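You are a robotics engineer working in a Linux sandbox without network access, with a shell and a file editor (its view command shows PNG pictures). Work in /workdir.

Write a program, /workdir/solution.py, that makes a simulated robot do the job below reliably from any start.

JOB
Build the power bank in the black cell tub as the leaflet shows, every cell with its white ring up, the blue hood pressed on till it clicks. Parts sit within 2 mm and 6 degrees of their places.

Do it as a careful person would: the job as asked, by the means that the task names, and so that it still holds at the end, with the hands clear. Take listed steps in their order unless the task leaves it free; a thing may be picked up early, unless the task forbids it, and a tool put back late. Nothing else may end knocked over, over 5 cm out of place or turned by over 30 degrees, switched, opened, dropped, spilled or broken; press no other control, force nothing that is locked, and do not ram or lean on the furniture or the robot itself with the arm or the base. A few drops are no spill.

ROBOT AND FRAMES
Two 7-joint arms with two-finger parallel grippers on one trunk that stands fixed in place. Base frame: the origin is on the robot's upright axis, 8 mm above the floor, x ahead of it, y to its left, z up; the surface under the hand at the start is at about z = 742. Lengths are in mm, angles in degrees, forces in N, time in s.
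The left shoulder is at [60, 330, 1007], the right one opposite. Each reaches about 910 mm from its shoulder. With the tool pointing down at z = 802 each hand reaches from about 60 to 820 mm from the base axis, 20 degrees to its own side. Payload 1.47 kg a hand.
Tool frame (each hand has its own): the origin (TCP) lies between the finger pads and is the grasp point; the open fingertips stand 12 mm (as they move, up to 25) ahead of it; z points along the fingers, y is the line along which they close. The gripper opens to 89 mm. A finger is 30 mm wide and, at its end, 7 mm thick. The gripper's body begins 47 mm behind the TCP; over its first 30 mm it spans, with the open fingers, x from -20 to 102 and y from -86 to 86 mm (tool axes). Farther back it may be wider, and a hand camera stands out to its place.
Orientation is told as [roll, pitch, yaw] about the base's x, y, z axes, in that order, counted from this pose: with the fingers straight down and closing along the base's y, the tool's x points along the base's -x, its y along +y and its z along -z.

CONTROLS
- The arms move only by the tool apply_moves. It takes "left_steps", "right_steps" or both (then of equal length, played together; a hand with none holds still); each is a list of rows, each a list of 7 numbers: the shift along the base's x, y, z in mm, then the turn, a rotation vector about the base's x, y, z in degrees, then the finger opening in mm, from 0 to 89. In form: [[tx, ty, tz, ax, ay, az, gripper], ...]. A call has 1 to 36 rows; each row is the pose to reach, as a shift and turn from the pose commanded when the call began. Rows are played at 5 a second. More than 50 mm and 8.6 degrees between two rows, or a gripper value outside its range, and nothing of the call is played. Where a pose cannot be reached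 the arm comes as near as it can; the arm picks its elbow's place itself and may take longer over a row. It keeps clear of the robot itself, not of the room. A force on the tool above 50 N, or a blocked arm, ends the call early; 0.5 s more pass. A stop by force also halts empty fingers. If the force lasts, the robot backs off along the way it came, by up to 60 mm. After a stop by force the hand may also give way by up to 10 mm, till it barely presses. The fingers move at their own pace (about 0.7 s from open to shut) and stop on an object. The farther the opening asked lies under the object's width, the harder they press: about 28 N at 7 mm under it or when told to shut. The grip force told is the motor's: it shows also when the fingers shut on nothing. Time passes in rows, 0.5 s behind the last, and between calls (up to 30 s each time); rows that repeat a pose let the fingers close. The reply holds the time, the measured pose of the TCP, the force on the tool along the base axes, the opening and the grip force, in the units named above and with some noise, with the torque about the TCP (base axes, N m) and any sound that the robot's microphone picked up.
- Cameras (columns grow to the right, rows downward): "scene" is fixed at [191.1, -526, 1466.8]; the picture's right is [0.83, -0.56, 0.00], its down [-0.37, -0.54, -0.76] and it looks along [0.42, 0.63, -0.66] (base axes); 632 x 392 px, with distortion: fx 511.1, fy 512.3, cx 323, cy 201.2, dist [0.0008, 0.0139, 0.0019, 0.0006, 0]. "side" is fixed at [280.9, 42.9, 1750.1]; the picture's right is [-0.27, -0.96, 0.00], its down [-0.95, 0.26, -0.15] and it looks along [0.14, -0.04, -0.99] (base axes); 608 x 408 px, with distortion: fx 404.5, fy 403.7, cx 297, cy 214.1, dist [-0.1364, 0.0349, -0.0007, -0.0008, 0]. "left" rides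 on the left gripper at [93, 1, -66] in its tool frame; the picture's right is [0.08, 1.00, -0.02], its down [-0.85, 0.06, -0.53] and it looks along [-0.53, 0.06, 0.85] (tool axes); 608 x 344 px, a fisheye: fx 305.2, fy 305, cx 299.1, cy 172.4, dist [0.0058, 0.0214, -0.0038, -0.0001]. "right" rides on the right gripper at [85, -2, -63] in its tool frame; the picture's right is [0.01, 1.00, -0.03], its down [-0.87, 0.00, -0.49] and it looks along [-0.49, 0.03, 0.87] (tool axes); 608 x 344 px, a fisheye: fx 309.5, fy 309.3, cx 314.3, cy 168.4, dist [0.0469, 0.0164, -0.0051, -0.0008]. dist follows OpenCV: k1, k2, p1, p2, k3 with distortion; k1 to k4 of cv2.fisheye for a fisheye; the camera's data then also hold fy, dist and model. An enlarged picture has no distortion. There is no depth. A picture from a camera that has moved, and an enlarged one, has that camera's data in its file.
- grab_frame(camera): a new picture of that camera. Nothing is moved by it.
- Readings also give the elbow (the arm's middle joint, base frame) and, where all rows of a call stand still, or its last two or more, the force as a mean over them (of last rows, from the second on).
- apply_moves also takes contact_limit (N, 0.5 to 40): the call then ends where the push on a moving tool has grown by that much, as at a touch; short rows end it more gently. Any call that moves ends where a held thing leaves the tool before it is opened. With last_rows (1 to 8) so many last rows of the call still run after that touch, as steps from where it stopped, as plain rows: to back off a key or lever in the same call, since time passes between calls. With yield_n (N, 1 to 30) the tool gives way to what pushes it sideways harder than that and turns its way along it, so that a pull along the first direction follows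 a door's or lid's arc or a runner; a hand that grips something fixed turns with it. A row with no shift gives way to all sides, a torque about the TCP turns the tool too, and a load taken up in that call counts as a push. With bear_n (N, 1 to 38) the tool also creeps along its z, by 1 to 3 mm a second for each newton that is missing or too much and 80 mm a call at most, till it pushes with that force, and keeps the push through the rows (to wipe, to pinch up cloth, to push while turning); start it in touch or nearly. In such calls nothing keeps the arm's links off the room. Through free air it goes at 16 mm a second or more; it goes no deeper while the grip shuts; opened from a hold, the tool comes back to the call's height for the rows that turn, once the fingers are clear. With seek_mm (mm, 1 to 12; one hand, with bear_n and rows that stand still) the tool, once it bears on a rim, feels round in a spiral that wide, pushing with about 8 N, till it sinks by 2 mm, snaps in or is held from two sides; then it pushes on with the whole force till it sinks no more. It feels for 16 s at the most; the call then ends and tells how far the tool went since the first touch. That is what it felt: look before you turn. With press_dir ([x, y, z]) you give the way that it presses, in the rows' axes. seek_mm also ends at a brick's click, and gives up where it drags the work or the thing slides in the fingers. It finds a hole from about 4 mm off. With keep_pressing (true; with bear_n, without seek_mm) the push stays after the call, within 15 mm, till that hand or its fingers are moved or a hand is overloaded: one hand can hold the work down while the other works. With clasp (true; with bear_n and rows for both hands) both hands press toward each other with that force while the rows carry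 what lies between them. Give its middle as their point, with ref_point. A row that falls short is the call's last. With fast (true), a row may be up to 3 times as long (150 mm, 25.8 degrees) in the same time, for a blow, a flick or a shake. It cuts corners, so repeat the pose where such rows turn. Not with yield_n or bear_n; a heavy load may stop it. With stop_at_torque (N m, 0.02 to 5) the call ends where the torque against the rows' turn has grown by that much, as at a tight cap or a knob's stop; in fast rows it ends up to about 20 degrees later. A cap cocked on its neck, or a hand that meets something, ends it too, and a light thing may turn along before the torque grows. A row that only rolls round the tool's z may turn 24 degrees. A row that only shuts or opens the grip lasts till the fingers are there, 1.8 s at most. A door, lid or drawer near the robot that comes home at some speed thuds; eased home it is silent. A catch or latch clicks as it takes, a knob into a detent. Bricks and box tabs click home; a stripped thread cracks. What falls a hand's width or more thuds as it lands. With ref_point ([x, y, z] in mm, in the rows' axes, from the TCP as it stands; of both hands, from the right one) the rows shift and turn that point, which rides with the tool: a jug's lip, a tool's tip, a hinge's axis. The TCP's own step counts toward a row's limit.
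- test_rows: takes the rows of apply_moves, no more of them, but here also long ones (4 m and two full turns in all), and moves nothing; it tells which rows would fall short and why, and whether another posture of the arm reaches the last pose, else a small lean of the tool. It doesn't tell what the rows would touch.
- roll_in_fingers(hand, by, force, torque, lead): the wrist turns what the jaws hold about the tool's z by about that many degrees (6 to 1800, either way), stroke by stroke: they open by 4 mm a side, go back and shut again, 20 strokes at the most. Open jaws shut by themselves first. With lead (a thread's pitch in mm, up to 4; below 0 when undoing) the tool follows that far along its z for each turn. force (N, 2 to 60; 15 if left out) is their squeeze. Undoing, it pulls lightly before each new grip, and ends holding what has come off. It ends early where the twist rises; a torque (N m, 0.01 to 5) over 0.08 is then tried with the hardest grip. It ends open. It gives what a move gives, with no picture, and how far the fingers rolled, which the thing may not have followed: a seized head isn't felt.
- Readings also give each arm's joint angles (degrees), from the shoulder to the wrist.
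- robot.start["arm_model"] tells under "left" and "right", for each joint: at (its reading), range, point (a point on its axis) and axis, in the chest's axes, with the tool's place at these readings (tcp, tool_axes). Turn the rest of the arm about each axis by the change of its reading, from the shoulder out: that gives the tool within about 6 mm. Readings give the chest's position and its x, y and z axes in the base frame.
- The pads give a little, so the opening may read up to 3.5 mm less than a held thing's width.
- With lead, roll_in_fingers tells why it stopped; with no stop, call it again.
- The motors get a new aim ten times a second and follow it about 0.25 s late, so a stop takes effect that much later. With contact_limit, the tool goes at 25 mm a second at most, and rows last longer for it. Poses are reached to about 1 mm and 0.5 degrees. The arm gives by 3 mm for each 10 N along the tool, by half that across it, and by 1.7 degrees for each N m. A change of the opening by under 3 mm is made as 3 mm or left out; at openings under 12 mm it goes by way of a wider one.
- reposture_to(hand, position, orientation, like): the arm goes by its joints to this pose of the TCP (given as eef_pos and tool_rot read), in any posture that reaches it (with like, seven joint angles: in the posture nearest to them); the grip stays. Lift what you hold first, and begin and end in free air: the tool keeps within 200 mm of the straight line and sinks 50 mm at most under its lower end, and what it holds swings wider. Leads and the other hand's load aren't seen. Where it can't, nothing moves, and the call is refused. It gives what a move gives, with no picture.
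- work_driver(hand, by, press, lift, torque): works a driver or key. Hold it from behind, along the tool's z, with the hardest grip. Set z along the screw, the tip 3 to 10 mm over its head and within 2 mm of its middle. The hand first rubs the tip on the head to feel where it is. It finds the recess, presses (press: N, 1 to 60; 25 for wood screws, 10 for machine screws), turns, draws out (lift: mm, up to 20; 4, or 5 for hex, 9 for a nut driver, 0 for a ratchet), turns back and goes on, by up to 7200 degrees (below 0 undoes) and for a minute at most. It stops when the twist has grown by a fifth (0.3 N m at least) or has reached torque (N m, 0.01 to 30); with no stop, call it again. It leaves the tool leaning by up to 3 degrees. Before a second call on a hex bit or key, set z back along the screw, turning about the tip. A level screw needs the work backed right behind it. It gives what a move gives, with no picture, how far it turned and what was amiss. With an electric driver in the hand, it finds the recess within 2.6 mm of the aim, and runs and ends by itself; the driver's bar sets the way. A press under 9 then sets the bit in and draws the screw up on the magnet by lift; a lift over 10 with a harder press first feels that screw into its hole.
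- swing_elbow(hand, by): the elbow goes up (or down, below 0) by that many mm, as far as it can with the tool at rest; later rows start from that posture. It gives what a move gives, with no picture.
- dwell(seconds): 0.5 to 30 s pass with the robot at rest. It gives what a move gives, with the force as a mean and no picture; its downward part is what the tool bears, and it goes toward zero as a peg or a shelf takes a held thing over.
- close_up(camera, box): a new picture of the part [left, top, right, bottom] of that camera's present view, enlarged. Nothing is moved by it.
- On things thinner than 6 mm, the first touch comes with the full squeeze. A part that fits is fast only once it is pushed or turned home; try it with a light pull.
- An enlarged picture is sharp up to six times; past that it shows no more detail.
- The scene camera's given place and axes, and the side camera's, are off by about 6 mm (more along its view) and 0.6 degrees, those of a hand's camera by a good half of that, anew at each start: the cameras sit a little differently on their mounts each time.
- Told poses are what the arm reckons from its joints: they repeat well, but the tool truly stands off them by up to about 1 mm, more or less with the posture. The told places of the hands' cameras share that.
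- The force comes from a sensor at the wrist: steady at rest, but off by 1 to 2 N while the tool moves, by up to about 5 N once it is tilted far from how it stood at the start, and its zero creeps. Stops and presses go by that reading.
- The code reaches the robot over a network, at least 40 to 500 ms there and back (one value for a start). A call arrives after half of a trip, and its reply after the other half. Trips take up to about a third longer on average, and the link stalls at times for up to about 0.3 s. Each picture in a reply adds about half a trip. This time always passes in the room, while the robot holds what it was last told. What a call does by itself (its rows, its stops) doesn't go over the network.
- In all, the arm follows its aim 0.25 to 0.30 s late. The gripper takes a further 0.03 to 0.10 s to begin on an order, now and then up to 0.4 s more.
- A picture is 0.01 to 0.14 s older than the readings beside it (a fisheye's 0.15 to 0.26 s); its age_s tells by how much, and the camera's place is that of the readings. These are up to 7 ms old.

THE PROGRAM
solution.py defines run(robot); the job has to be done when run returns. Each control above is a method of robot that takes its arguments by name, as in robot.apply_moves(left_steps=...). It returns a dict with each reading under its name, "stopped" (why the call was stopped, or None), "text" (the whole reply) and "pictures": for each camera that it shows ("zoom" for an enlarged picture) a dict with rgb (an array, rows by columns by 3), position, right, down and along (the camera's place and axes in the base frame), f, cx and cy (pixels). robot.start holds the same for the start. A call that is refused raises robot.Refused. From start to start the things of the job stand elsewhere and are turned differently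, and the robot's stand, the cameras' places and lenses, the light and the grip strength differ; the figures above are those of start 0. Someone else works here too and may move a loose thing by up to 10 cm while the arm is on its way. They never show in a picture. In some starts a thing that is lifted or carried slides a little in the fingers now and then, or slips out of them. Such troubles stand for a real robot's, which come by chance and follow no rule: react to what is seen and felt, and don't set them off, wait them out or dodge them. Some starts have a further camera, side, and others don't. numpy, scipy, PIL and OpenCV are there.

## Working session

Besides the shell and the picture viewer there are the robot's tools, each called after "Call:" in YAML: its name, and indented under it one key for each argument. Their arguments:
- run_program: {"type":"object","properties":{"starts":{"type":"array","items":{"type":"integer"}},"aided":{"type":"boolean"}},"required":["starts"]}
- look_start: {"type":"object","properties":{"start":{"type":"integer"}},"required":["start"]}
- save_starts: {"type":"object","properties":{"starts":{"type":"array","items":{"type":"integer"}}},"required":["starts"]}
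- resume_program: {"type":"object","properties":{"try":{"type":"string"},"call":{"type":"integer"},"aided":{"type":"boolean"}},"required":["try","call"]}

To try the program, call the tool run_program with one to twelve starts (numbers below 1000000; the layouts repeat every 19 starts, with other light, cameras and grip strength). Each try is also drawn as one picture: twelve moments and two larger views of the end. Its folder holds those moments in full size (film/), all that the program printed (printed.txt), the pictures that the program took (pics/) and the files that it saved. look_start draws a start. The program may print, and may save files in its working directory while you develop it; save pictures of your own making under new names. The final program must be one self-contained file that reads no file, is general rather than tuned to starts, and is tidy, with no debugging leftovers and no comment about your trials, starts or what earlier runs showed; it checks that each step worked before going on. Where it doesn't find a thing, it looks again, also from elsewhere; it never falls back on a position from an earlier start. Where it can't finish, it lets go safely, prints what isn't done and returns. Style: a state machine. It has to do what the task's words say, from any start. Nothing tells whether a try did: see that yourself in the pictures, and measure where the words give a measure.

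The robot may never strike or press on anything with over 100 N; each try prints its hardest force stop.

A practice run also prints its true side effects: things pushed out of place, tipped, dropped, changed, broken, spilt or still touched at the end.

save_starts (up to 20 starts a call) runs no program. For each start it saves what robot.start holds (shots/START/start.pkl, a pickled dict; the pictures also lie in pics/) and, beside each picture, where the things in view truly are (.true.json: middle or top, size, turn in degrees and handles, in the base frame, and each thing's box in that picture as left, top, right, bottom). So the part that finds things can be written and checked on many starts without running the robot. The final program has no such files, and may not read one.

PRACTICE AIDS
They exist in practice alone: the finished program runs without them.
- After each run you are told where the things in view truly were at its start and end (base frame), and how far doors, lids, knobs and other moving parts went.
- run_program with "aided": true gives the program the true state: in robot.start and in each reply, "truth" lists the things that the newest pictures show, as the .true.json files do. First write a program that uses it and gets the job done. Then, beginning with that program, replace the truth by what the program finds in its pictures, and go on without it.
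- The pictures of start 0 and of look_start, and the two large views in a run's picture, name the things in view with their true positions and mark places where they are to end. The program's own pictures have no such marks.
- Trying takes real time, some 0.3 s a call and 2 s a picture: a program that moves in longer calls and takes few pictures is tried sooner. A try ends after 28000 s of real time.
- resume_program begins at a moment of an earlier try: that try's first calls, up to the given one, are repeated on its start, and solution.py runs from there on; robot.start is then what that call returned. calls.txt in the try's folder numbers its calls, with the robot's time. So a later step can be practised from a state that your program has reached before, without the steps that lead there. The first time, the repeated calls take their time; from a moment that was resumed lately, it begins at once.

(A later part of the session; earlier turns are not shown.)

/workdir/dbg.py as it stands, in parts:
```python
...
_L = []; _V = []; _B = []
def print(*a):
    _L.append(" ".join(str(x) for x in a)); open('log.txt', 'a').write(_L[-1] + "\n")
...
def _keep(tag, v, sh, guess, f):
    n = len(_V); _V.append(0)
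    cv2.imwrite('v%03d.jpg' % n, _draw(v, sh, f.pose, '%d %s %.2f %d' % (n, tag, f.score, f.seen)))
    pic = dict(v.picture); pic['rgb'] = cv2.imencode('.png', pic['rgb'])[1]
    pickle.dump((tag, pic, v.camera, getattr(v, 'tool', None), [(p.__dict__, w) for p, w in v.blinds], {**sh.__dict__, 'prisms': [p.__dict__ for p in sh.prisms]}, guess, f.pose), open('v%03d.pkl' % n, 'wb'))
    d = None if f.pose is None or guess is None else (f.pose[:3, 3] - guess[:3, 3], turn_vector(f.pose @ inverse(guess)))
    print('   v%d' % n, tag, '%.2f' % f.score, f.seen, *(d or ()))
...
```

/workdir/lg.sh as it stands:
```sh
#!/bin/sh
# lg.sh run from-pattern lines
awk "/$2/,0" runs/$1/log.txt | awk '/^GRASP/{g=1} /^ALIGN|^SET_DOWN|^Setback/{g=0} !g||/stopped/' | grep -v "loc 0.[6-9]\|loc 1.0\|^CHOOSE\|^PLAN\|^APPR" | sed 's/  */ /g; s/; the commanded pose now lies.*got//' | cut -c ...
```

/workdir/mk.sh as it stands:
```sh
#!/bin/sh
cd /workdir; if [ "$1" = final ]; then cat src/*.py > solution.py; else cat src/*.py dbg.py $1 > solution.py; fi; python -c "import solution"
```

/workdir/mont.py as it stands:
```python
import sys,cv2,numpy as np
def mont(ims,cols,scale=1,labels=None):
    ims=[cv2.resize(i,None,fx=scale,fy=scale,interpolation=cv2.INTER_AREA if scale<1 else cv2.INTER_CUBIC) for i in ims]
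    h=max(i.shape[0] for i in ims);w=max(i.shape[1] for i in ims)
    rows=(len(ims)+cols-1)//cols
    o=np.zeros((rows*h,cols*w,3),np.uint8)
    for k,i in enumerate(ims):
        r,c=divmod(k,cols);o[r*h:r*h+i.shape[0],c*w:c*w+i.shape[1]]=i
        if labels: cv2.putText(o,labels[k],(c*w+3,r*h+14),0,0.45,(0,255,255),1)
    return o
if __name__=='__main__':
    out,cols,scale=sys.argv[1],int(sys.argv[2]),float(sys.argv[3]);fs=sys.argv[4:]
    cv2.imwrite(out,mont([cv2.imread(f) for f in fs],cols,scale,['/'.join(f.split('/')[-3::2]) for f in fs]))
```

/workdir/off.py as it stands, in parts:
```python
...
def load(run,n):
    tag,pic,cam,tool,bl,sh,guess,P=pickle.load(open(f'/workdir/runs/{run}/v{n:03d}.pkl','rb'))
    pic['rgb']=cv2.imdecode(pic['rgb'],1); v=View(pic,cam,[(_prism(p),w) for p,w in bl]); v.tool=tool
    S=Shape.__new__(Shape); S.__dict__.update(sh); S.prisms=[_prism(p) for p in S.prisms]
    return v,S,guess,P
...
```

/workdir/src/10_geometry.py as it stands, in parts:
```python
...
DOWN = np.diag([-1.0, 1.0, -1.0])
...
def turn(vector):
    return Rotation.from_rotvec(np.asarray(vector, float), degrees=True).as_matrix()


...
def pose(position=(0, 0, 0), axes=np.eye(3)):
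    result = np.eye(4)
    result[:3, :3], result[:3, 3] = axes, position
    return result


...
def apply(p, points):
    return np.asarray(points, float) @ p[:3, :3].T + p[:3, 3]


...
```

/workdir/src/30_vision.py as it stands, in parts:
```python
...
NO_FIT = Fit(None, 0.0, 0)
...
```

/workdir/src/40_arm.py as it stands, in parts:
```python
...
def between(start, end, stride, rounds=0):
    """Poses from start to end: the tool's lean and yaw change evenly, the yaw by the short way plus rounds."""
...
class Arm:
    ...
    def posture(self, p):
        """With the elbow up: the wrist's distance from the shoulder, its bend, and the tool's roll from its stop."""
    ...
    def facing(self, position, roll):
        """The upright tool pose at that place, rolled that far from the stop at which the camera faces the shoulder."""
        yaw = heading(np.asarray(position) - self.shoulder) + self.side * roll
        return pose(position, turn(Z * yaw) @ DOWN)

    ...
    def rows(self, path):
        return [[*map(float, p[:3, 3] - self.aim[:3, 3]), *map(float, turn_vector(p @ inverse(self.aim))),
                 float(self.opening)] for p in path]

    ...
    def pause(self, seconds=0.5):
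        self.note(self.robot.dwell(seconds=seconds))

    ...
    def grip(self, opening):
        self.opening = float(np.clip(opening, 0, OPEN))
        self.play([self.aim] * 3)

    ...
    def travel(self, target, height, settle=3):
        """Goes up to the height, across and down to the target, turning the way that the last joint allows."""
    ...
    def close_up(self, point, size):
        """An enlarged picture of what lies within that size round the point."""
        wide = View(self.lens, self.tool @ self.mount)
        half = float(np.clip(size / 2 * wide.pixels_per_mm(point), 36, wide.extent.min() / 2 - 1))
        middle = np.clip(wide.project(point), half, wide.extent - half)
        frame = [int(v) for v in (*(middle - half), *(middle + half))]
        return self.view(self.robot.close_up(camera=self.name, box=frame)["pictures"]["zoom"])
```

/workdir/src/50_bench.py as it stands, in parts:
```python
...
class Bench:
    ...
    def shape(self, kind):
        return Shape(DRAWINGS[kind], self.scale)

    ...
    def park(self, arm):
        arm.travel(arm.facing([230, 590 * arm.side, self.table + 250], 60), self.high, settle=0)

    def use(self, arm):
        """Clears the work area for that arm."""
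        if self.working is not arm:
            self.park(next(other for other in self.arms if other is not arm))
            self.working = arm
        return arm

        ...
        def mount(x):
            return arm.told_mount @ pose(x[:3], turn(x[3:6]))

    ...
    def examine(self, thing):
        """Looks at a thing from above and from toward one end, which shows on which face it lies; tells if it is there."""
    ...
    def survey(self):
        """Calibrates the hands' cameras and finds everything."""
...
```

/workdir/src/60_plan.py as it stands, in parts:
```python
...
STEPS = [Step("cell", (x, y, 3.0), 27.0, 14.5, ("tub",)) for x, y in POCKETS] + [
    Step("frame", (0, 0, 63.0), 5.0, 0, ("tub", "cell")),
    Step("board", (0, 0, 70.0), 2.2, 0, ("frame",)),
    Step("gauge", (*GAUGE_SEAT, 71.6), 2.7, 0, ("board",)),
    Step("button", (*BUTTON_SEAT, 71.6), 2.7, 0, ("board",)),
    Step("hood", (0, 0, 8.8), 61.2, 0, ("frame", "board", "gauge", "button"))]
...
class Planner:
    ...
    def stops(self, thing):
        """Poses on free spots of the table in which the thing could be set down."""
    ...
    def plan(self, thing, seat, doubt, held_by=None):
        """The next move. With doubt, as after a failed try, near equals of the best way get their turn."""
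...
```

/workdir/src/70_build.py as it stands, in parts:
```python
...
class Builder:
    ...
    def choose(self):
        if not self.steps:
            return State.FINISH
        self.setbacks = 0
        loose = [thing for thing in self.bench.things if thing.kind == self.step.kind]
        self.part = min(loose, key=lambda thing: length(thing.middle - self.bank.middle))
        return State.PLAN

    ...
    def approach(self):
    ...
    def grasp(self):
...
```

```bash
cd /workdir && grep -n "frame" runs/014_start2/log.txt | head -20; awk '/APPROACH frame/,0' runs/014_start2/log.txt | head -30
```

```text
8:   v4 rec frame[301. -86.] 0.33 385
9:   v5 rec frame[ 398. -144.] 0.16 373
10:   v6 rec frame[552. 138.] 0.06 285
11:   v7 rec frame[283. 201.] 0.02 201
18:   v14 rec frame[301. -86.] 0.44 390
19:   v15 rec frame[392. -66.] 0.47 325
20:   v16 rec frame[ 410. -116.] 0.40 345
21:   v17 rec frame[685. 110.] 0.30 352
22:   v18 rec frame[ 430. -104.] 0.15 369
23:   v19 rec frame[ 430. -104.] 0.42 412
24:   v20 rec frame[ 430. -104.] 0.18 393
25:   v21 rec frame[516. -60.] 0.00 0
26:   v22 rec frame[516. -60.] 0.96 46
27:   v23 rec frame[516. -60.] 0.42 385
28:   v24 rec frame[436. 146.] 0.38 311
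29:   v25 rec frame[436. 146.] 0.34 334
30:   v26 rec frame[436. 146.] 0.24 382
31:   v27 rec frame[676. -42.] 0.18 321
32:   v28 rec frame[676. -42.] 0.33 314
33:   v29 rec frame[676. -42.] 0.39 149
APPROACH frame left t=396 cpu=20
   v72 loc 0.15 389 [-0.71  1.11  2.68] [ 0. -0. -2.]
Setback: the frame isn't where it was
SEARCH frame left t=402 cpu=20
   v73 rec frame[685. 105.] 0.30 352
   v74 rec frame[460. 154.] 0.42 370
   v75 rec frame[301. -84.] 0.44 390
   v76 rec frame[384. -64.] 0.30 234
   v77 rec frame[ 668. -112.] 0.39 351
   v78 rec frame[ 667. -180.] 0.30 353
   v79 rec frame[456. 153.] 0.43 397
   v80 rec frame[301. -86.] 0.46 385
   v81 rec frame[676. -48.] 0.20 335
   v82 rec frame[676. -48.] 0.29 363
   v83 rec frame[676. -48.] 0.51 329
   v84 rec frame[686. 102.] 0.04 373
   v85 rec frame[686. 102.] 0.04 375
   v86 rec frame[686. 102.] 0.34 314
   v87 rec frame[ 670. -112.] 0.28 363
   v88 rec frame[ 670. -112.] 0.29 362
   v89 rec frame[ 670. -112.] 0.25 364
   v90 rec frame[ 668. -182.] 0.26 332
   v91 rec frame[ 668. -182.] 0.29 331
   v92 rec frame[ 668. -182.] 0.11 325
   v93 rec frame[674. -52.] 0.08 366
   v94 rec frame[674. -52.] 0.29 368
   v95 rec frame[674. -52.] 0.35 185
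   v96 rec frame[685.  87.] 0.04 360
   v97 rec frame[685.  87.] 0.04 360
   v98 rec frame[685.  87.] 0.05 360
```

```bash
cd /workdir && sed -n 1,48p runs/014_start2/log.txt | cut -c1-120 | awk 'NR<8 || NR>32'; R=runs/014_start2; python mont.py /tmp/m.png 3 0.8 $R/v004.jpg $R/v014.jpg $R/v075.jpg $R/v072.jpg $R/v080.jpg $R/v022.jpg
```

```text
SURVEY cell  t=0 cpu=0
   v0 ight 1.00 57 [-0.07 -0.22  0.06] [ 0.01 -0.    0.28]
     mv [ 0.23 -0.21  4.  ] [0.2 0.  0.2] F [0.3 0.  0.4] w 0.0 3 stopped in row 13 (left hand): touch; the commanded po
   v1 ight 1.00 55 [ 0.21 -0.84  0.01] [0.01 0.   2.17]
     mv [0.04 0.04 3.93] [0. 0. 0.] F [0.1 0.  0.4] w 0.0 3 stopped in row 13 (right hand): touch; the commanded pose no
   v2 rec hood[517. -57.] 0.86 250
   v3 rec tub[277. 135.] 0.96 473
   v29 rec frame[676. -42.] 0.39 149
  scale 0.9553 table 757.1 [('left', array([ 2.06, -0.57, -0.11])), ('right', array([ 0.83, -0.62, -5.65]))]
CHOOSE cell left t=139 cpu=12
PLAN cell left t=139 cpu=12
   left w18 final True [393. 145. 838.] lean [ 0. -0.] yaw 150 strain 0.0 [236. 123. 849.] lean [0. 0.] yaw 143 strain 0
APPROACH cell left t=139 cpu=13
   v30 loc 0.89 141 [ 0.37 -0.79  0.32] [ 0.03 -0.06  2.11]
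   v31 loc 0.84 171 [-0.23 -0.21 -0.61] [-0.01 -0.03  2.39]
   joint 0.79 [393.09 144.38 762.48] axis [0. 0. 1.] yaw 149.97
GRASP cell left t=153 cpu=13
     mv [ 0.08  0.14 -0.16] [-0.14 -0.04  0.1 ] F [ 0.1 -0.2  0.3] w 28.9 
     mv [ 0.28  0.04 -0.36] [-0.14 -0.04  0.1 ] F [ 0.2 -0.6  0.4] w 28.9 4 
     mv [ 0.25  0.13 -0.32] [-0.12 -0.03  0.09] F [ 0.2 -0.2  0.3] w 17.0 
     mv [ 0.28  0.14 -0.26] [-0.14 -0.04  0.1 ] F [-0.1 -0.3 -0.2] w 17.0 
ALIGN cell left t=160 cpu=13
   v32 loc 0.85 597 [-0.95 -0.24  0.41] [-0.02 -0.02  0.51]
```

View /tmp/m.png

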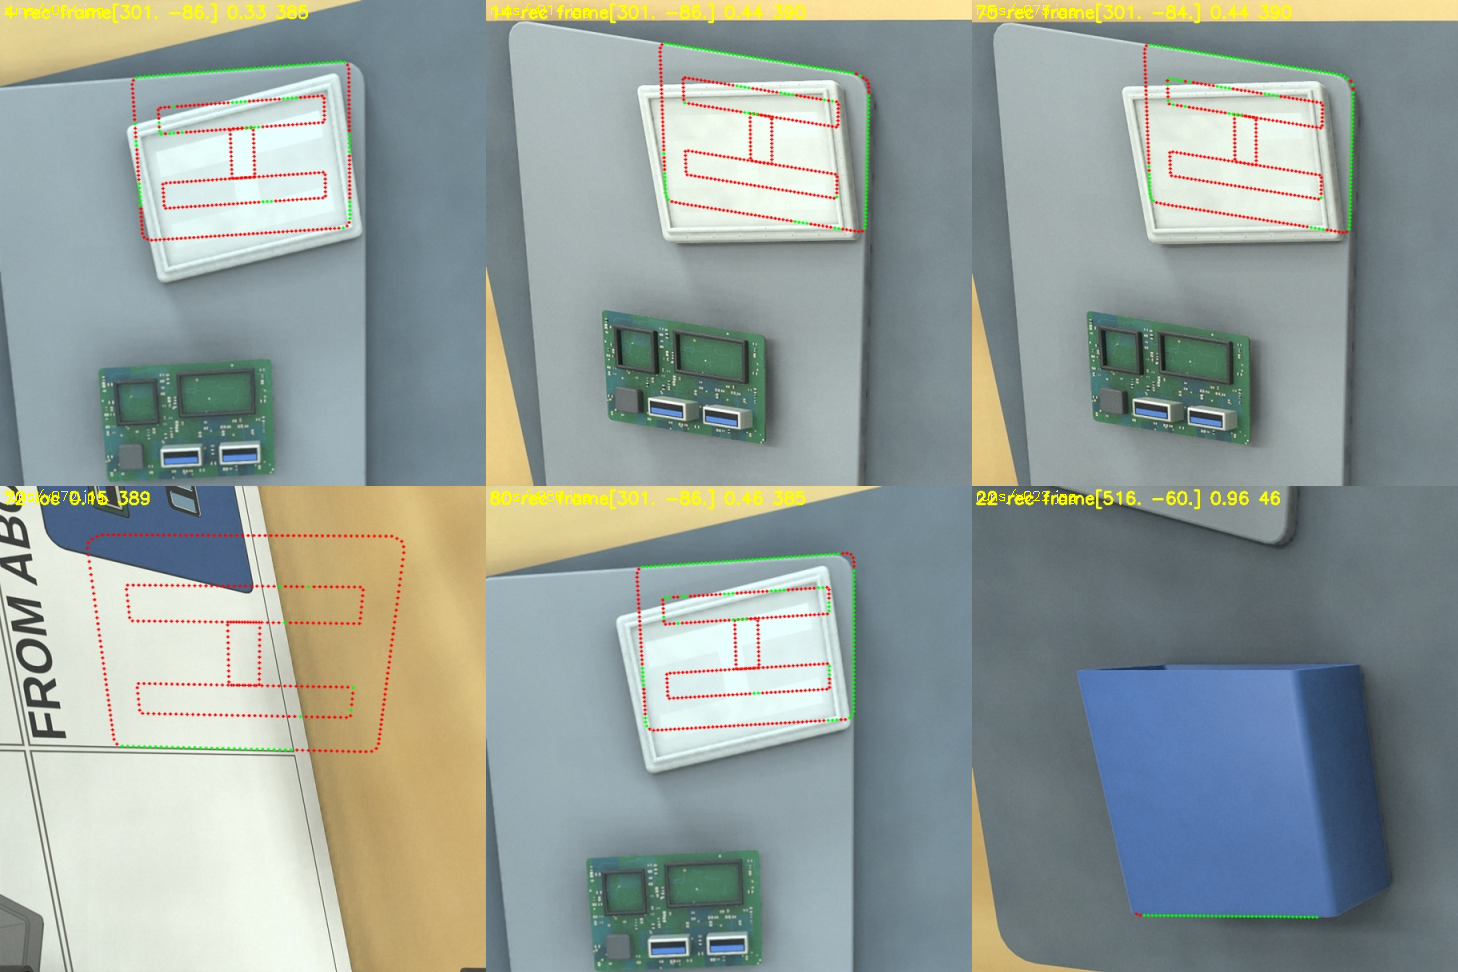

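```bash
cd /workdir && awk '/^INSERT frame/,0' runs/014_start3/log.txt | head -32 | cut -c1-190; echo; ./lg.sh 014_start0 'CHOOSE button' 400 | grep -v "hyp\|rec " | head -90 | cut -c1-150
```

```text
INSERT frame left t=469 cpu=18
     mv [ 0.3  -0.33 18.95] [ 0.21  0.08 -0.02] F [ 0.1 -0.1 -0.1] w 61.6 
     mv [0.07 0.03 7.35] [ 0.21 -0.02 -0.03] F [ 0.3 -0.1  0.5] w 61.6 4 
     mv [-0.28 -0.23  7.15] [-0.09  0.18 -0.02] F [0.2 0.  0.7] w 61.6 4 stopped in row 5 (left hand): touch; the commanded pose now lies on the row's line, as far along as the tool got
     mv [-0.39 -0.97  5.75] [-0.4   0.47  0.98] F [ 0.4 -1.9  8.1] w 61.6 8 3 the left tool went since the first touch: [-0.4, 0.6, -1.1]
     mv [-0.29 -1.27  5.96] [-0.49  0.58 -0.12] F [-0.2 -0.6  0.9] w 61.6 6 stopped in row 5 (left hand): touch; the commanded pose now lies on the row's line, as far along as the tool got
     mv [-0.15 -1.14  5.46] [-0.49  0.68 -0.02] F [ 0.  -0.4  0.1] w 66.5 
     mv [-0.54 -1.21 20.96] [-0.49  0.68 -0.02] F [ 0.  -0.1 -0.1] w 66.5 
CHECK frame left t=498 cpu=18
   v61 loc 0.25 317 [0.89 0.08 1.84] [-0.01  0.   -0.02]
Setback: the frame isn't where it was
SEARCH frame left t=500 cpu=18
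   v62 rev 0.31 246 [ 0.57 -1.88 -1.09] [ 0.01 -0.02  0.2 ]
   v63 rec tub[565. -66.] 0.32 249
   v64 rec tub[544. -62.] 0.31 249
   v65 rec tub[ 661. -224.] 0.12 426
   v66 rec tub[ 514. -204.] 0.07 457
   v67 rec tub[ 310. -202.] 0.07 584
   v68 rec frame[601. -84.] 0.69 251
   v69 rec tub[560. -76.] 0.48 152
   v70 rec tub[ 505. -226.] 0.07 482
   v71 rec tub[ 181. -460.] 0.15 373
   v72 rec tub[542. -84.] 0.49 152
   v73 rec tub[ 310. -212.] 0.05 552
   v74 rec tub[398. 110.] 0.13 481
   v75 rec tub[559. -56.] 0.20 422
   v76 rec tub[559. -56.] 0.14 418
   v77 rec tub[559. -56.] 0.10 433
   v78 rec tub[682. -33.] 0.10 405
   v79 rec tub[682. -33.] 0.15 417
   v80 rec tub[682. -33.] 0.10 420
   v81 rec tub[559. -80.] 0.19 421

 left w11 final False [473. -72. 785.] lean [ 0. -0.] yaw 150 strain 0.0 [570. -54. 770.] lean [ 31. -54.] yaw -150 strain 0.0
 joint 0.72 [464.84 -67.23 766.22] axis [-0. 0. -1.] yaw -30.96
SET_DOWN button left t=461 cpu=22
 mv [-0.11 -0.05 -0.42] [ 0.18 -0.01 -0.13] F [-0.7 0.7 0.2] w 11.1 
 v73 hold 0.53 80 [ 0.19 -0.4 0.14] [ 0.07 0.03 -0.11]
 mv [ 0.18 0.24 -0.27] [ 0.28 0.04 -0.14] F [-1.1 0.6 0.1] w 11.1 5 
 mv [-0.02 0.04 3.83] [ 0.24 0.01 -0.23] F [-0.5 0.9 0.8] w 11.1 3 stopped in row 7 (left hand): touch
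 mv [-0.1 0.1 -0.4] [-0.34 -0.08 -0.02] F [-0.9 0.7 0.1] w 15.9 
 mv [ 0.15 -0.15 0.1 ] [-0.17 -0.04 -0.01] F [-0.7 0.8 0. ] w 15.9 
 left w11 final False [473. -72. 785.] lean [ 0. -0.] yaw 150 strain 0.0 [570. -54. 770.] lean [ 31. -54.] yaw -150 strain 0.0
EXAMINE button left t=474 cpu=22
 v74 exa 1.00 241
 v75 exa 1.00 241
 left w11 final False [582. -46. 773.] lean [ 10. -21.] yaw -155 strain 0.0 [537. -98. 770.] lean [0. 0.] yaw -150 strain 0.0
 joint 1.00 [583.26 -45.73 750.38] axis [-0.84 -0.37 -0.39] yaw -156.08
SET_DOWN button left t=500 cpu=28
 mv [-0.06 -0.1 -0.43] [ 0.27 -0.29 -0.16] F [-0.9 1. 0.2] w 11.1 
 v78 hold 0.81 89 [ 0.58 -0.6 -0.23] [-0.71 1.16 -0.76]
 mv [-0.07 0.11 0.07] [ 0.06 0. -0.03] F [-0.6 0.9 0.2] w 11.1 5 
 mv [0.13 0.01 2.37] [ 0.06 0. -0.13] F [-0.8 0.6 0.7] w 11.1 3 stopped in row 9 (left hand): touch
 mv [0. 0. 0.] [-0. 0. 0.] F [-0.9 0.6 0.3] w 15.9 
 mv [-0.3 0. 0. ] [ 0.05 -0.09 0. ] F [-0.8 0.7 0.3] w 15.9 
 left w11 final False [582. -46. 773.] lean [ 10. -21.] yaw -155 strain 0.0 [537. -98. 770.] lean [0. 0.] yaw -150 strain 0.0
EXAMINE button left t=511 cpu=28
 v79 exa 1.00 260
 v80 exa 1.00 260
 left w11 final False [ 517. -110. 770.] lean [ 0. -0.] yaw 31 strain 0.0 [572. -52. 769.] lean [ 31. -54.] yaw -150 strain 0.0
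 joint 1.00 [ 530.98 -101.9 747.59] axis [-0.86 -0.51 -0. ] yaw -149.68
SET_DOWN button left t=540 cpu=34
 mv [ 0.02 -0.36 -0.38] [-0.18 0.24 -0.04] F [-0.7 0.7 0.2] w 10.8 
 v83 hold 0.91 90 [ 0.38 -0.61 0.08] [-0.18 0.09 0.08]
 mv [ 0.34 -0.62 0.34] [0.13 0.04 0.06] F [-0.8 0.8 0.2] w 10.8 5 
 mv [ 0.74 -0.72 2.24] [0.13 0.04 0.06] F [-1.1 0.6 0.9] w 10.8 3 stopped in row 9 (left hand): touch
 mv [-0.5 0.4 -0.2] [0. 0. 0.] F [-0.9 0.7 0.3] w 15.9 
 mv [-0.25 0.4 -0.2 ] [-0.04 -0.02 -0.09] F [-0.6 0.6 0.3] w 15.9 
 left w11 final False [ 517. -110. 770.] lean [ 0. -0.] yaw 31 strain 0.0 [572. -52. 769.] lean [ 31. -54.] yaw -150 strain 0.0
EXAMINE button left t=557 cpu=34
 v84 exa 0.99 232
 v85 exa 0.99 232
 left w8 final True [581. -47. 776.] lean [-2. 1.] yaw 155 strain 0.0 [622. 96. 849.] lean [-0. 0.] yaw 169 strain 0.0
 joint 0.98 [580.29 -48.15 742.06] axis [0.02 0.03 1. ] yaw -27.19
ALIGN button left t=581 cpu=36
 joint 0.82 [606.42 89.51 742.68] axis [ 0. -0. 1.] yaw 49.21
 v90 hold 0.96 48 [ 0.27 -0.54 -0.13] [ 0.54 -0.12 0.12]
INSERT button left t=587 cpu=37
 mv [-0.14 0.06 16.63] [ 0.24 0.19 -0.09] F [-0.8 0.7 0.2] w 7.5 
 mv [-0.17 -0.31 5.13] [ 0.04 -0.21 -0.09] F [-0.6 0.9 -0.1] w 7.5 4 
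 mv [-0.13 -0.51 -0.47] [ 0.04 -0.21 -0.09] F [-0.7 0.5 1.1] w 7.5 4 
 mv [-0.13 -0.51 -0.47] [ 0.04 -0.21 -0.09] F [-1. 0.7 0.1] w 12.3 
 mv [ 0.31 0.18 15.83] [ 0.04 -0.31 -0.09] F [-0.7 1.1 0.1] w 12.3 
CHECK button left t=595 cpu=37
 joint 0.92 [622.3 97.62 815.2 ] axis [ 0. -0. 1.] yaw -7.52
RESULT button [-0.23 0.46 -0.16] [0. 0. 3.3] 0.92
 left w8 final True [581. -47. 776.] lean [-2. 1.] yaw 155 strain 0.0 [622. 96. 849.] lean [-0. 0.] yaw 169 strain 0.0
EXAMINE hood left t=600 cpu=37
 v93 exa 0.88 403
 v94 exa 0.88 403
 right w70 final False [ 574. -184. 786.] lean [0. 0.] yaw 133 strain 0.0 [ 586. -223. 786.] lean [-0. -0.] yaw -120 strain 0.0
 joint 0.77 [ 546.19 -154.74 766.76] axis [ 0.68 -0.73 -0. ] yaw 42.83
SET_DOWN hood right t=637 cpu=45
 mv [-0.75 0.01 0.08] [ 0.22 -0.01 -0.17] F [-0.1 0.8 -0.3] w 69.9 
 v97 hold 0.69 243 [-0.18 0.45 0.05] [-0.28 0.14 -0.19]
 mv [-0.07 0.09 0.11] [-0.06 0.12 0.14] F [-0.1 0.7 -0.3] w 69.9 5 
 mv [0.53 0.29 2.71] [-0.15 0.17 0.14] F [-0.3 0.5 0.7] w 69.9 3 stopped in row 9 (right hand): touch
 mv [0. 0. 0.] [-0. -0. 0.] F [-0.2 0.6 0.1] w 75.3 
 mv [-0.5 -0.4 0.1] [-0.05 -0.09 0. ] F [ 0.1 0.8 -0.2] w 75.3 
 right w70 final False [ 574. -184. 786.] lean [0. 0.] yaw 133 strain 0.0 [ 586. -223. 786.] lean [-0. -0.] yaw -120 strain 0.0
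EXAMINE hood right t=650 cpu=45
 v98 exa 0.99 403
 v99 exa 0.99 403
 right w70 final False [ 598. -203. 781.] lean [-26. 15.] yaw -120 strain 0.0 [585. -88. 805.] lean [60. -0.] yaw -90 strain 0.0
 joint 0.80 [ 567.27 -257.17 767.68] axis [ 0.5 0.87 -0. ] yaw 150.24
SET_DOWN hood right t=684 cpu=52
 mv [-0.3 0.13 -0.03] [0. 0.21 0.2 ] F [ 0.2 -1. 0.3] w 69.9 
 v102 hold 0.82 336 [0.12 1.34 0.32] [ 0.74 -0.43 -0.02]
 mv [-0.56 -0.23 -0.01] [-0.05 0.35 -0.37] F [ 0.2 -1. 0.4] w 69.9 5 
 mv [-0.26 0.07 4.79] [ 0.05 0.3 -0.25] F [ 0.3 -0.8 1.4] w 69.9 3 stopped in row 7 (right hand): touch
 mv [0.2 0. 0. ] [0. 0. 0.4] F [ 0.2 -0.9 0.8] w 75.3 
 mv [-0.1 -0.2 -0.3] [-0. -0. 0.2] F [ 0.3 -0.9 0.6] w 75.3 
 right w70 final False [ 598. -203. 781.] lean [-26. 15.] yaw -120 strain 0.0 [585. -88. 805.] lean [60. -0.] yaw -90 strain 0.0
EXAMINE hood right t=698 cpu=52
 v103 exa 0.82 619
 v104 exa 0.82 619
 left w49 final True [585. -75. 821.] lean [-0. 0.] yaw 179 strain 0.1 [606. 89. 829.] lean [0. 0.] yaw 49 strain 0.0
 joint 0.77 [584.53 -74.94 742.64] axis [-0. -0. 1.] yaw 179.19
ALIGN hood left t=733 cpu=57
 joint 0.82 [607.07 86.32 741.47] axis [-0.01 0.05 1. ] yaw 49.02
 v109 hold 0.85 297 [-1.1 0.13 -0.29] [-0.2 0.18 -0.11]
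INSERT hood left t=742 cpu=58
 mv [-2.83 -3.28 89.83] [ 0.13 0.07 -0.04] F [-1. 0.5 -0.7] w 49.5 
```

```bash
cd /workdir && grep -n -m3 -B8 "fell short" runs/014_start4/log.txt | cut -c1-200; tail -30 runs/014_start4/calls.txt | cut -c1-260 | head -12
```

```text
211-   v56 loc 0.77 108 [-0.01 -0.19 -0.03] [-0.02 -0.05 -0.54]
212-   joint 0.78 [491.39 129.94 763.12] axis [-0.  0.  1.] yaw -113.08
213-RESULT cell [ 0.69  0.6  -0.19] [ 0.3 -0.  -0.8] 0.78
214-CHOOSE cell left t=413 cpu=36
215-PLAN cell left t=413 cpu=36
216-   left w19 final True [721.  75. 844.] lean [ 0. -0.] yaw 90 strain 0.9 [472. 139. 856.] lean [0. 0.] yaw -112 strain 0.0
217-APPROACH cell left t=413 cpu=36
218-   v57 loc 0.85 144 [0.97 0.37 1.08] [-0.03 -0.05 -1.31]
219:Setback: the arm fell short
220-RECOVER cell left t=422 cpu=36
221-PLAN cell left t=424 cpu=36
222-   left w19 final True [721.  75. 844.] lean [ 0. -0.] yaw -120 strain 0.9 [472. 139. 856.] lean [0. 0.] yaw -112 strain 0.0
223-APPROACH cell left t=424 cpu=36
224:Setback: the arm fell short
225-RECOVER cell left t=425 cpu=36
226-PLAN cell left t=428 cpu=36
227-   left w19 final True [721.  75. 844.] lean [ 0. -0.] yaw 90 strain 0.9 [472. 139. 856.] lean [0. 0.] yaw -142 strain 0.0
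228-APPROACH cell left t=428 cpu=36
229-   v58 loc 0.86 144 [1.   0.59 1.02] [-0.03 -0.03 -1.82]
230:Setback: the arm fell short
304 438.4 s apply_moves
305 438.7 s test_rows
306 441.3 s apply_moves
307 441.4 s close_up
308 443.0 s apply_moves
309 444.2 s apply_moves
310 445.5 s apply_moves
311 445.8 s test_rows
312 445.9 s test_rows
313 446.8 s apply_moves
314 448.0 s apply_moves
315 449.5 s apply_moves
```

```bash
cd /workdir && R=runs/014_start3; grep -n "exa\|v5[0-9]" $R/log.txt | tail -14 | cut -c1-100; grep "rec button" runs/014_start0/log.txt; python mont.py /tmp/m.png 4 0.62 $R/v054.jpg $R/v057.jpg $R/v061.jpg $R/v062.jpg $R/v068.jpg $R/v069.jpg runs/014_start0/v071.jpg runs/014_start0/v072.jpg
```

```text
185:   v50 loc 0.80 105 [0.11 0.08 0.04] [-0.   -0.   -3.69]
192:   v51 loc 0.96 385 [ 0.68 -0.75  0.26] [ 0.   -0.02 -0.16]
193:   v52 loc 0.90 316 [ 0.34  0.01 -0.12] [ 0.02  0.01 -0.05]
205:   v53 rec frame[446. -86.] 0.44 377
209:   v54 exa 0.75 743
210:   v55 exa 0.75 743
218:   v56 loc 0.85 385 [-0.11 -0.11  0.  ] [ 0. -0. -0.]
219:   v57 loc 0.80 316 [-0.02 -0.16 -0.09] [ 0.   -0.    0.04]
227:   v58 loc 0.62 595 [0.75 0.07 0.52] [ 0.01  0.04 -0.5 ]
228:   v59 loc 0.66 251 [-0.17 -0.34 -0.24] [0.   0.03 0.38]
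   v6 rec button[464. -68.] 0.99 84
```

View /tmp/m.png

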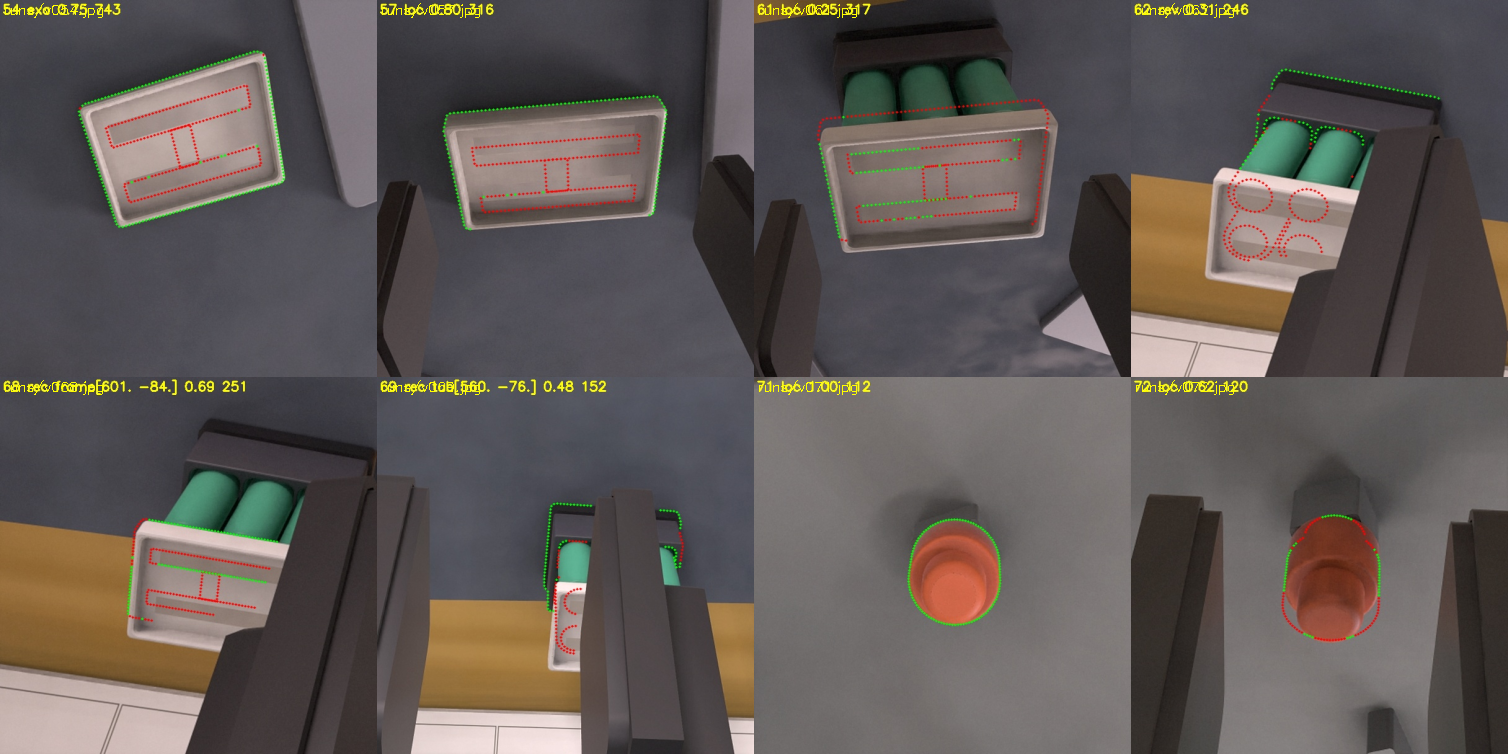

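```bash
cd /workdir && for r in 014_start3 014_start4 013_start0; do grep -B4 -A1 -m1 "slipped" runs/$r/log.txt | cut -c1-210; echo; done; grep "exa" runs/014_start4/log.txt runs/013_start0/log.txt | head; python - <<'E'
import json,glob
f=sorted(glob.glob('shots/3/pics/*true.json'))[0]
d=json.load(open(f)); print(str(d)[:900])
E
cat mont.py
```

```text
     mv [ 0.09  0.4  -0.27] [ 0.15 -0.09  0.1 ] F [ 0.2 -0.2  0.4] w 61.6 
     mv [-0.1  -0.35 -0.04] [ 0.17 -0.1   0.11] F [ 0.1 -0.5 -0.4] w 61.6 
ALIGN frame left t=415 cpu=15
     mv [-37.97 -26.25  -2.73] [-0.16  0.24 -5.66] F [-0.2 -0.4  0.2] w 53.5 heard: thud stopped in row 10 (left hand): the held thing left the tool; 
Setback: the frame slipped out of the fingers
RECOVER frame left t=418 cpu=15

     mv [0.2  0.38 0.05] [-0.09  0.09 -0.09] F [-0.2 -0.6 -0.4] w 18.9 
     mv [ 0.02 -0.38  0.64] [-0.1  0.1 -0.1] F [-0.3 -0.3 -0.4] w 18.9 
ALIGN cell left t=140 cpu=8
     mv [112.27  24.44   8.81] [  0.22  -0.19 -47.27] F [ 0.2 -0.1  0.1] w 10.4 stopped in row 7 (left hand): the held thing left the tool; 
Setback: the cell slipped out of the fingers
RECOVER cell left t=142 cpu=8

GRASP cell right t=117 cpu=6
     mv [-0.    0.41 -0.  ] [-0.1  0.1 -0.1] F [-0.1  0.4 -0.1] w 29.7 5 
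     mv [-0.1   0.25 -0.  ] [-0.09  0.09 -0.09] F [0.  0.4 0.1] w 18.3 
     mv [ 0.2  -0.19  0.3 ] [-0.1  0.1 -0.1] F [ 0.3  0.5 -0.3] w 10.8 stopped in row 4 (right hand): the held thing left the tool; 
Setback: a part slipped out of the fingers
RECOVER cell right t=122 cpu=6

runs/014_start4/log.txt:   v17 exa 0.88 251
runs/014_start4/log.txt:   v18 exa 0.88 251
runs/014_start4/log.txt:   v22 exa 0.71 256
runs/014_start4/log.txt:   v23 exa 0.71 256
runs/014_start4/log.txt:   v27 exa 0.98 321
runs/014_start4/log.txt:   v28 exa 0.98 321
{'time_s': 0.0, 'things': [{'name': 'black cell tub', 'centre': [575.0, -55.0, 757.0], 'size': [65.0, 46.0, 28.0], 'yaw': 81.0, 'tilt': 0, 'foot_top_z': [743.0, 771.0], 'box': [142, 152, 200, 197]}, {'name': 'green round cell', 'centre': [358.0, 124.0, 779.0], 'size': [17.0, 17.0, 61.0], 'yaw': 77.0, 'tilt': 0, 'foot_top_z': [749.0, 810.0], 'box': [287, -61, 311, -32]}, {'name': 'green round cell', 'centre': [358.0, 78.0, 779.0], 'size': [17.0, 17.0, 61.0], 'yaw': -110.0, 'tilt': 0, 'foot_top_z': [749.0, 810.0], 'box': [227, -55, 262, -25]}, {'name': 'green round cell', 'centre': [403.0, 124.0, 779.0], 'size': [17.0, 17.0, 61.0], 'yaw': -80.0, 'tilt': 0, 'foot_top_z': [749.0, 810.0], 'box': [294, -4, 317, 17]}, {'name': 'green round cell', 'centre': [404.0, 78.0, 779.0], 'size': [17.0, 17.0, 61.0], 'yaw': 122.0, 'tilt': 0, 'foot_top_z': [749.0, 810.0], 'box': [236, 1, 266, 25]}, {'name':
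import sys,cv2,numpy as np
def mont(ims,cols,scale=1,labels=None):
    ims=[cv2.resize(i,None,fx=scale,fy=scale,interpolation=cv2.INTER_AREA if scale<1 else cv2.INTER_CUBIC) for i in ims]
    h=max(i.shape[0] for i in ims);w=max(i.shape[1] for i in ims)
    rows=(len(ims)+cols-1)//cols
    o=np.zeros((rows*h,cols*w,3),np.uint8)
    for k,i in enumerate(ims):
        r,c=divmod(k,cols);o[r*h:r*h+i.shape[0],c*w:c*w+i.shape[1]]=i
        if labels: cv2.putText(o,labels[k],(c*w+3,r*h+14),0,0.45,(0,255,255),1)
    return o
if __name__=='__main__':
    out,cols,scale=sys.argv[1],int(sys.argv[2]),float(sys.argv[3]);fs=sys.argv[4:]
    cv2.imwrite(out,mont([cv2.imread(f) for f in fs],cols,scale,['/'.join(f.split('/')[-3::2]) for f in fs]))
```

```bash
cd /workdir && cat > t_under.py <<'E'

def run(robot):
    b = Builder(robot); b.now = ''; _B.append(b)
    try:
        b.survey(); bench = b.bench
        for arm in bench.arms:
            bench.use(arm); arm.travel(arm.facing([500, 150*arm.side, bench.table+200], 120), bench.high)
            for z in (40, 100, 200):
                for roll in (60, 120, 240):
                    for lean in (0, 30):
                        ps = []
                        for r in np.arange(640, 860, 7):
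                            p = arm.facing([arm.shoulder[0] + r*0.94, arm.shoulder[1] - arm.side*r*0.342, bench.table+z], roll)
                            p[:3,:3] = turn(-lean*np.array([arm.side*0.342, 0.94, 0])) @ p[:3,:3]; ps.append(p)
                        t = robot.test_rows(**{arm.name+'_steps': arm.rows(between(arm.aim, ps[0], 1000)[::8][:3] + ps)})['text']
                        n0 = len(between(arm.aim, ps[0], 1000)[::8][:3])
                        print('REACH', arm.name, z, roll, lean, n0, [round(arm.posture(p)[0]) for p in ps], t.replace('\n', ' ')[:300])
        for kind, k in (('cell',0),('board',7),('gauge',8),('button',9),('frame',6)):
            b.steps = STEPS[k:]; b.choose()
            if kind != 'cell': b.part.examined = False; b.examine()
            b.plan(); b.approach(); b.grasp()
            A = b.arm; B = next(a for a in bench.arms if a is not A)
            spot = b.planner.stops(b.part)[0][:3, 3]
            P = np.array([430, 0, bench.table + 260])
            A.travel(pose(P, turn(X * -80 * A.side) @ turn(Z * 90 * A.side) @ DOWN), bench.high)
            mid = apply(A.tool @ b.hold, b.part.shape.middle)
            for lean in (55, 30):
                R = turn(X * lean * A.side) @ turn(Z * 90 * A.side) @ DOWN
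                cam = R @ B.mount[:3, 3]; along = R @ B.mount[:3, 2]
                B.travel(pose(mid - along * 230 - cam, R), bench.high)
                v = B.close_up(mid, b.part.shape.size + 25); _keep('under', v, b.part.shape, A.tool @ b.hold, NO_FIT)
            bench.park(B)
            A.travel(pose([*spot[:2], bench.table + 125], A.aim[:3, :3]), bench.high)
            A.holding, A.load, b.part.held = False, [], False; A.grip(89); A.pause(2)
            A.travel(A.facing([*spot[:2], bench.table + 260], 60), bench.high)
            r = robot.grab_frame(camera=A.name)
            print('LANDED', kind, [(t['name'], t['centre'], t['tilt'], t['foot_top_z']) for t in r['truth'] if t.get('tilt') and 'leaflet' not in t['name']], 'from', spot)
            b.part.pose = pose(spot)
    except Exception: print(traceback.format_exc())
    builtins.print(_L[-1][-900:])
E
./mk.sh t_under.py
```

```text
(no output)
```

Call:
run_program:
  starts: [6]
  aided: true

```text
start 6: the program ran to its end; ended at 213 s after 150 calls; force stops 0; side effects: none; picture: runs/015_start6/film.png
truly, at the start (base frame, mm): black cell tub middle [386.0, -47.0, 756.0], turned 22.0 degrees; green round cell middle [489.0, 51.0, 778.0], turned 169.0 degrees; green round cell middle [471.0, 9.0, 779.0], turned -57.0 degrees; green round cell middle [531.0, 33.0, 778.0], turned -90.0 degrees; green round cell middle [513.0, -9.0, 778.0], turned 143.0 degrees; green round cell middle [573.0, 15.0, 778.0], turned -49.0 degrees; green round cell middle [555.0, -27.0, 778.0], turned -17.0 degrees; white contact frame middle [496.0, -159.0, 752.0], turned 106.0 degrees; power board middle [552.0, -153.0, 760.0], turned 101.0 degrees; charge gauge middle [599.0,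 -125.0, 759.0], turned -84.0 degrees; orange push button middle [603.0, -173.0, 761.0], turned -102.0 degrees; blue hood middle [625.0, 117.0, 765.0], turned 126.0 degrees; grey cell rack middle [522.0, 12.0, 751.0], turned -113.0 degrees; grey board rest middle [547.0, -154.0, 748.0], turned -84.0 degrees
truly, at the end (base frame, mm): black cell tub middle [386.0, -47.0, 756.0], turned 22.0 degrees; green round cell middle [489.0, 51.0, 779.0], turned 169.0 degrees; green round cell middle [471.0, 9.0, 779.0], turned -57.0 degrees; green round cell middle [531.0, 33.0, 778.0], turned -90.0 degrees; green round cell middle [513.0, -9.0, 778.0], turned 143.0 degrees; green round cell middle [573.0, 15.0, 778.0], turned -49.0 degrees; green round cell middle [555.0, -27.0, 778.0], turned -17.0 degrees; white contact frame middle [496.0, -159.0, 752.0], turned 106.0 degrees; power board middle [552.0, -153.0, 760.0], turned 101.0 degrees; charge gauge middle [599.0, -125.0, 759.0], turned -84.0 degrees; orange push button middle [603.0, -173.0, 761.0], turned -102.0 degrees; blue hood middle [625.0, 117.0, 765.0], turned 126.0 degrees; grey board rest middle [547.0, -154.0, 748.0], turned -84.0 degrees; grey cell rack middle [522.0, 12.0, 751.0], turned -113.0 degrees
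Traceback (most recent call last):
  File "solution.py", line 1573, in run
    b.survey(); bench = b.bench
    ~~~~~~~~^^
  File "solution.py", line 1554, in g
    r = f(self)
  File "solution.py", line 1319, in survey
    bench.survey()
    ~~~~~~~~~~~~^^
  File "solution.py", line 1039, in survey
    self.find([thing for thing in self.things if thing.pose is None], self.arms, near)
    ~~~~~~~~~^^^^^^^^^^^^^^^^^^^^^^^^^^^^^^^^^^^^^^^^^^^^^^^^^^^^^^^^^^^^^^^^^^^^^^^^^
  File "solution.py", line 976, in find
    raise Stuck("not found: " + ", ".join(thing.kind for thing in things if thing.pose is None))
<run_path>.Stuck: not found: gauge
```

```bash
cd /workdir && R=runs/015_start6; grep "rec" $R/log.txt | head -22 | awk '{printf "%s |", $0}' | sed 's/  */ /g'; python mont.py /tmp/m.png 4 0.6 $(grep "rec gauge\[ *\(59\|60\)" $R/log.txt | head -8 | awk -v R=$R '{printf "%s/v%03d.jpg ", R, substr($1,2)}')
```

```text
 v2 rec hood[582. 108.] 0.81 140 | v3 rec tub[388. -45.] 0.66 555 | v4 rec frame[ 493. -159.] 0.98 358 | v5 rec board[ 262. -393.] 0.16 516 | v6 rec board[ 559. -158.] 0.94 458 | v7 rec button[ 604. -174.] 1.00 74 | v8 rec gauge[284. -50.] 0.42 160 | v9 rec gauge[294. -68.] 0.44 163 | v10 rec gauge[ 314. -388.] 0.39 109 | v11 rec gauge[ 460. -112.] 0.45 143 | v12 rec gauge[ 316. -270.] 0.50 106 | v13 rec gauge[ 314. -356.] 0.41 92 | v14 rec gauge[292. 40.] 0.45 153 | v15 rec gauge[302. 26.] 0.46 140 | v16 rec gauge[577. -54.] 1.00 14 | v17 rec gauge[577. -54.] 0.47 32 | v18 rec gauge[577. -54.] 0.32 137 | v19 rec gauge[528. -34.] 0.57 21 | v20 rec gauge[528. -34.] 0.32 53 | v21 rec gauge[528. -34.] 0.48 95 | v22 rec gauge[ 601. -171.] 0.41 94 | v23 rec gauge[ 601. -171.] 0.40 119 |
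```

View /tmp/m.png

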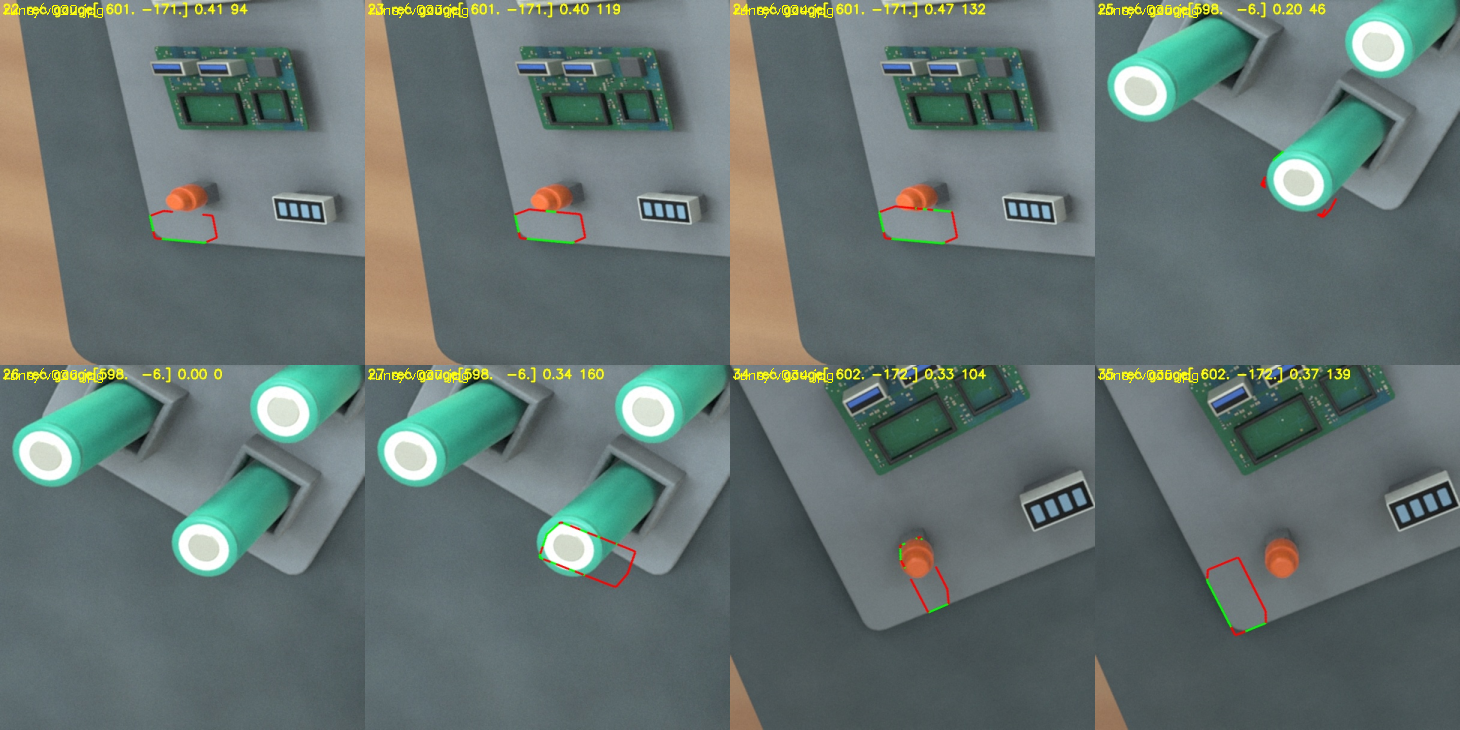

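```bash
cd /workdir && ls runs/015_start6/pics | grep -v "zoom\|json" | tr '\n' ' '; python mont.py /tmp/m.png 3 0.8 $(ls runs/015_start6/pics/*png | grep -v "zoom\|000_" | head -9)
```

```text
000_left.png 000_right.png 000_scene.png 000_side.png 006_left.png 096_right.png 099_right.png 116_left.png 124_left.png 135_right.png 143_right.png 154_left.png 162_left.png 173_right.png 
```

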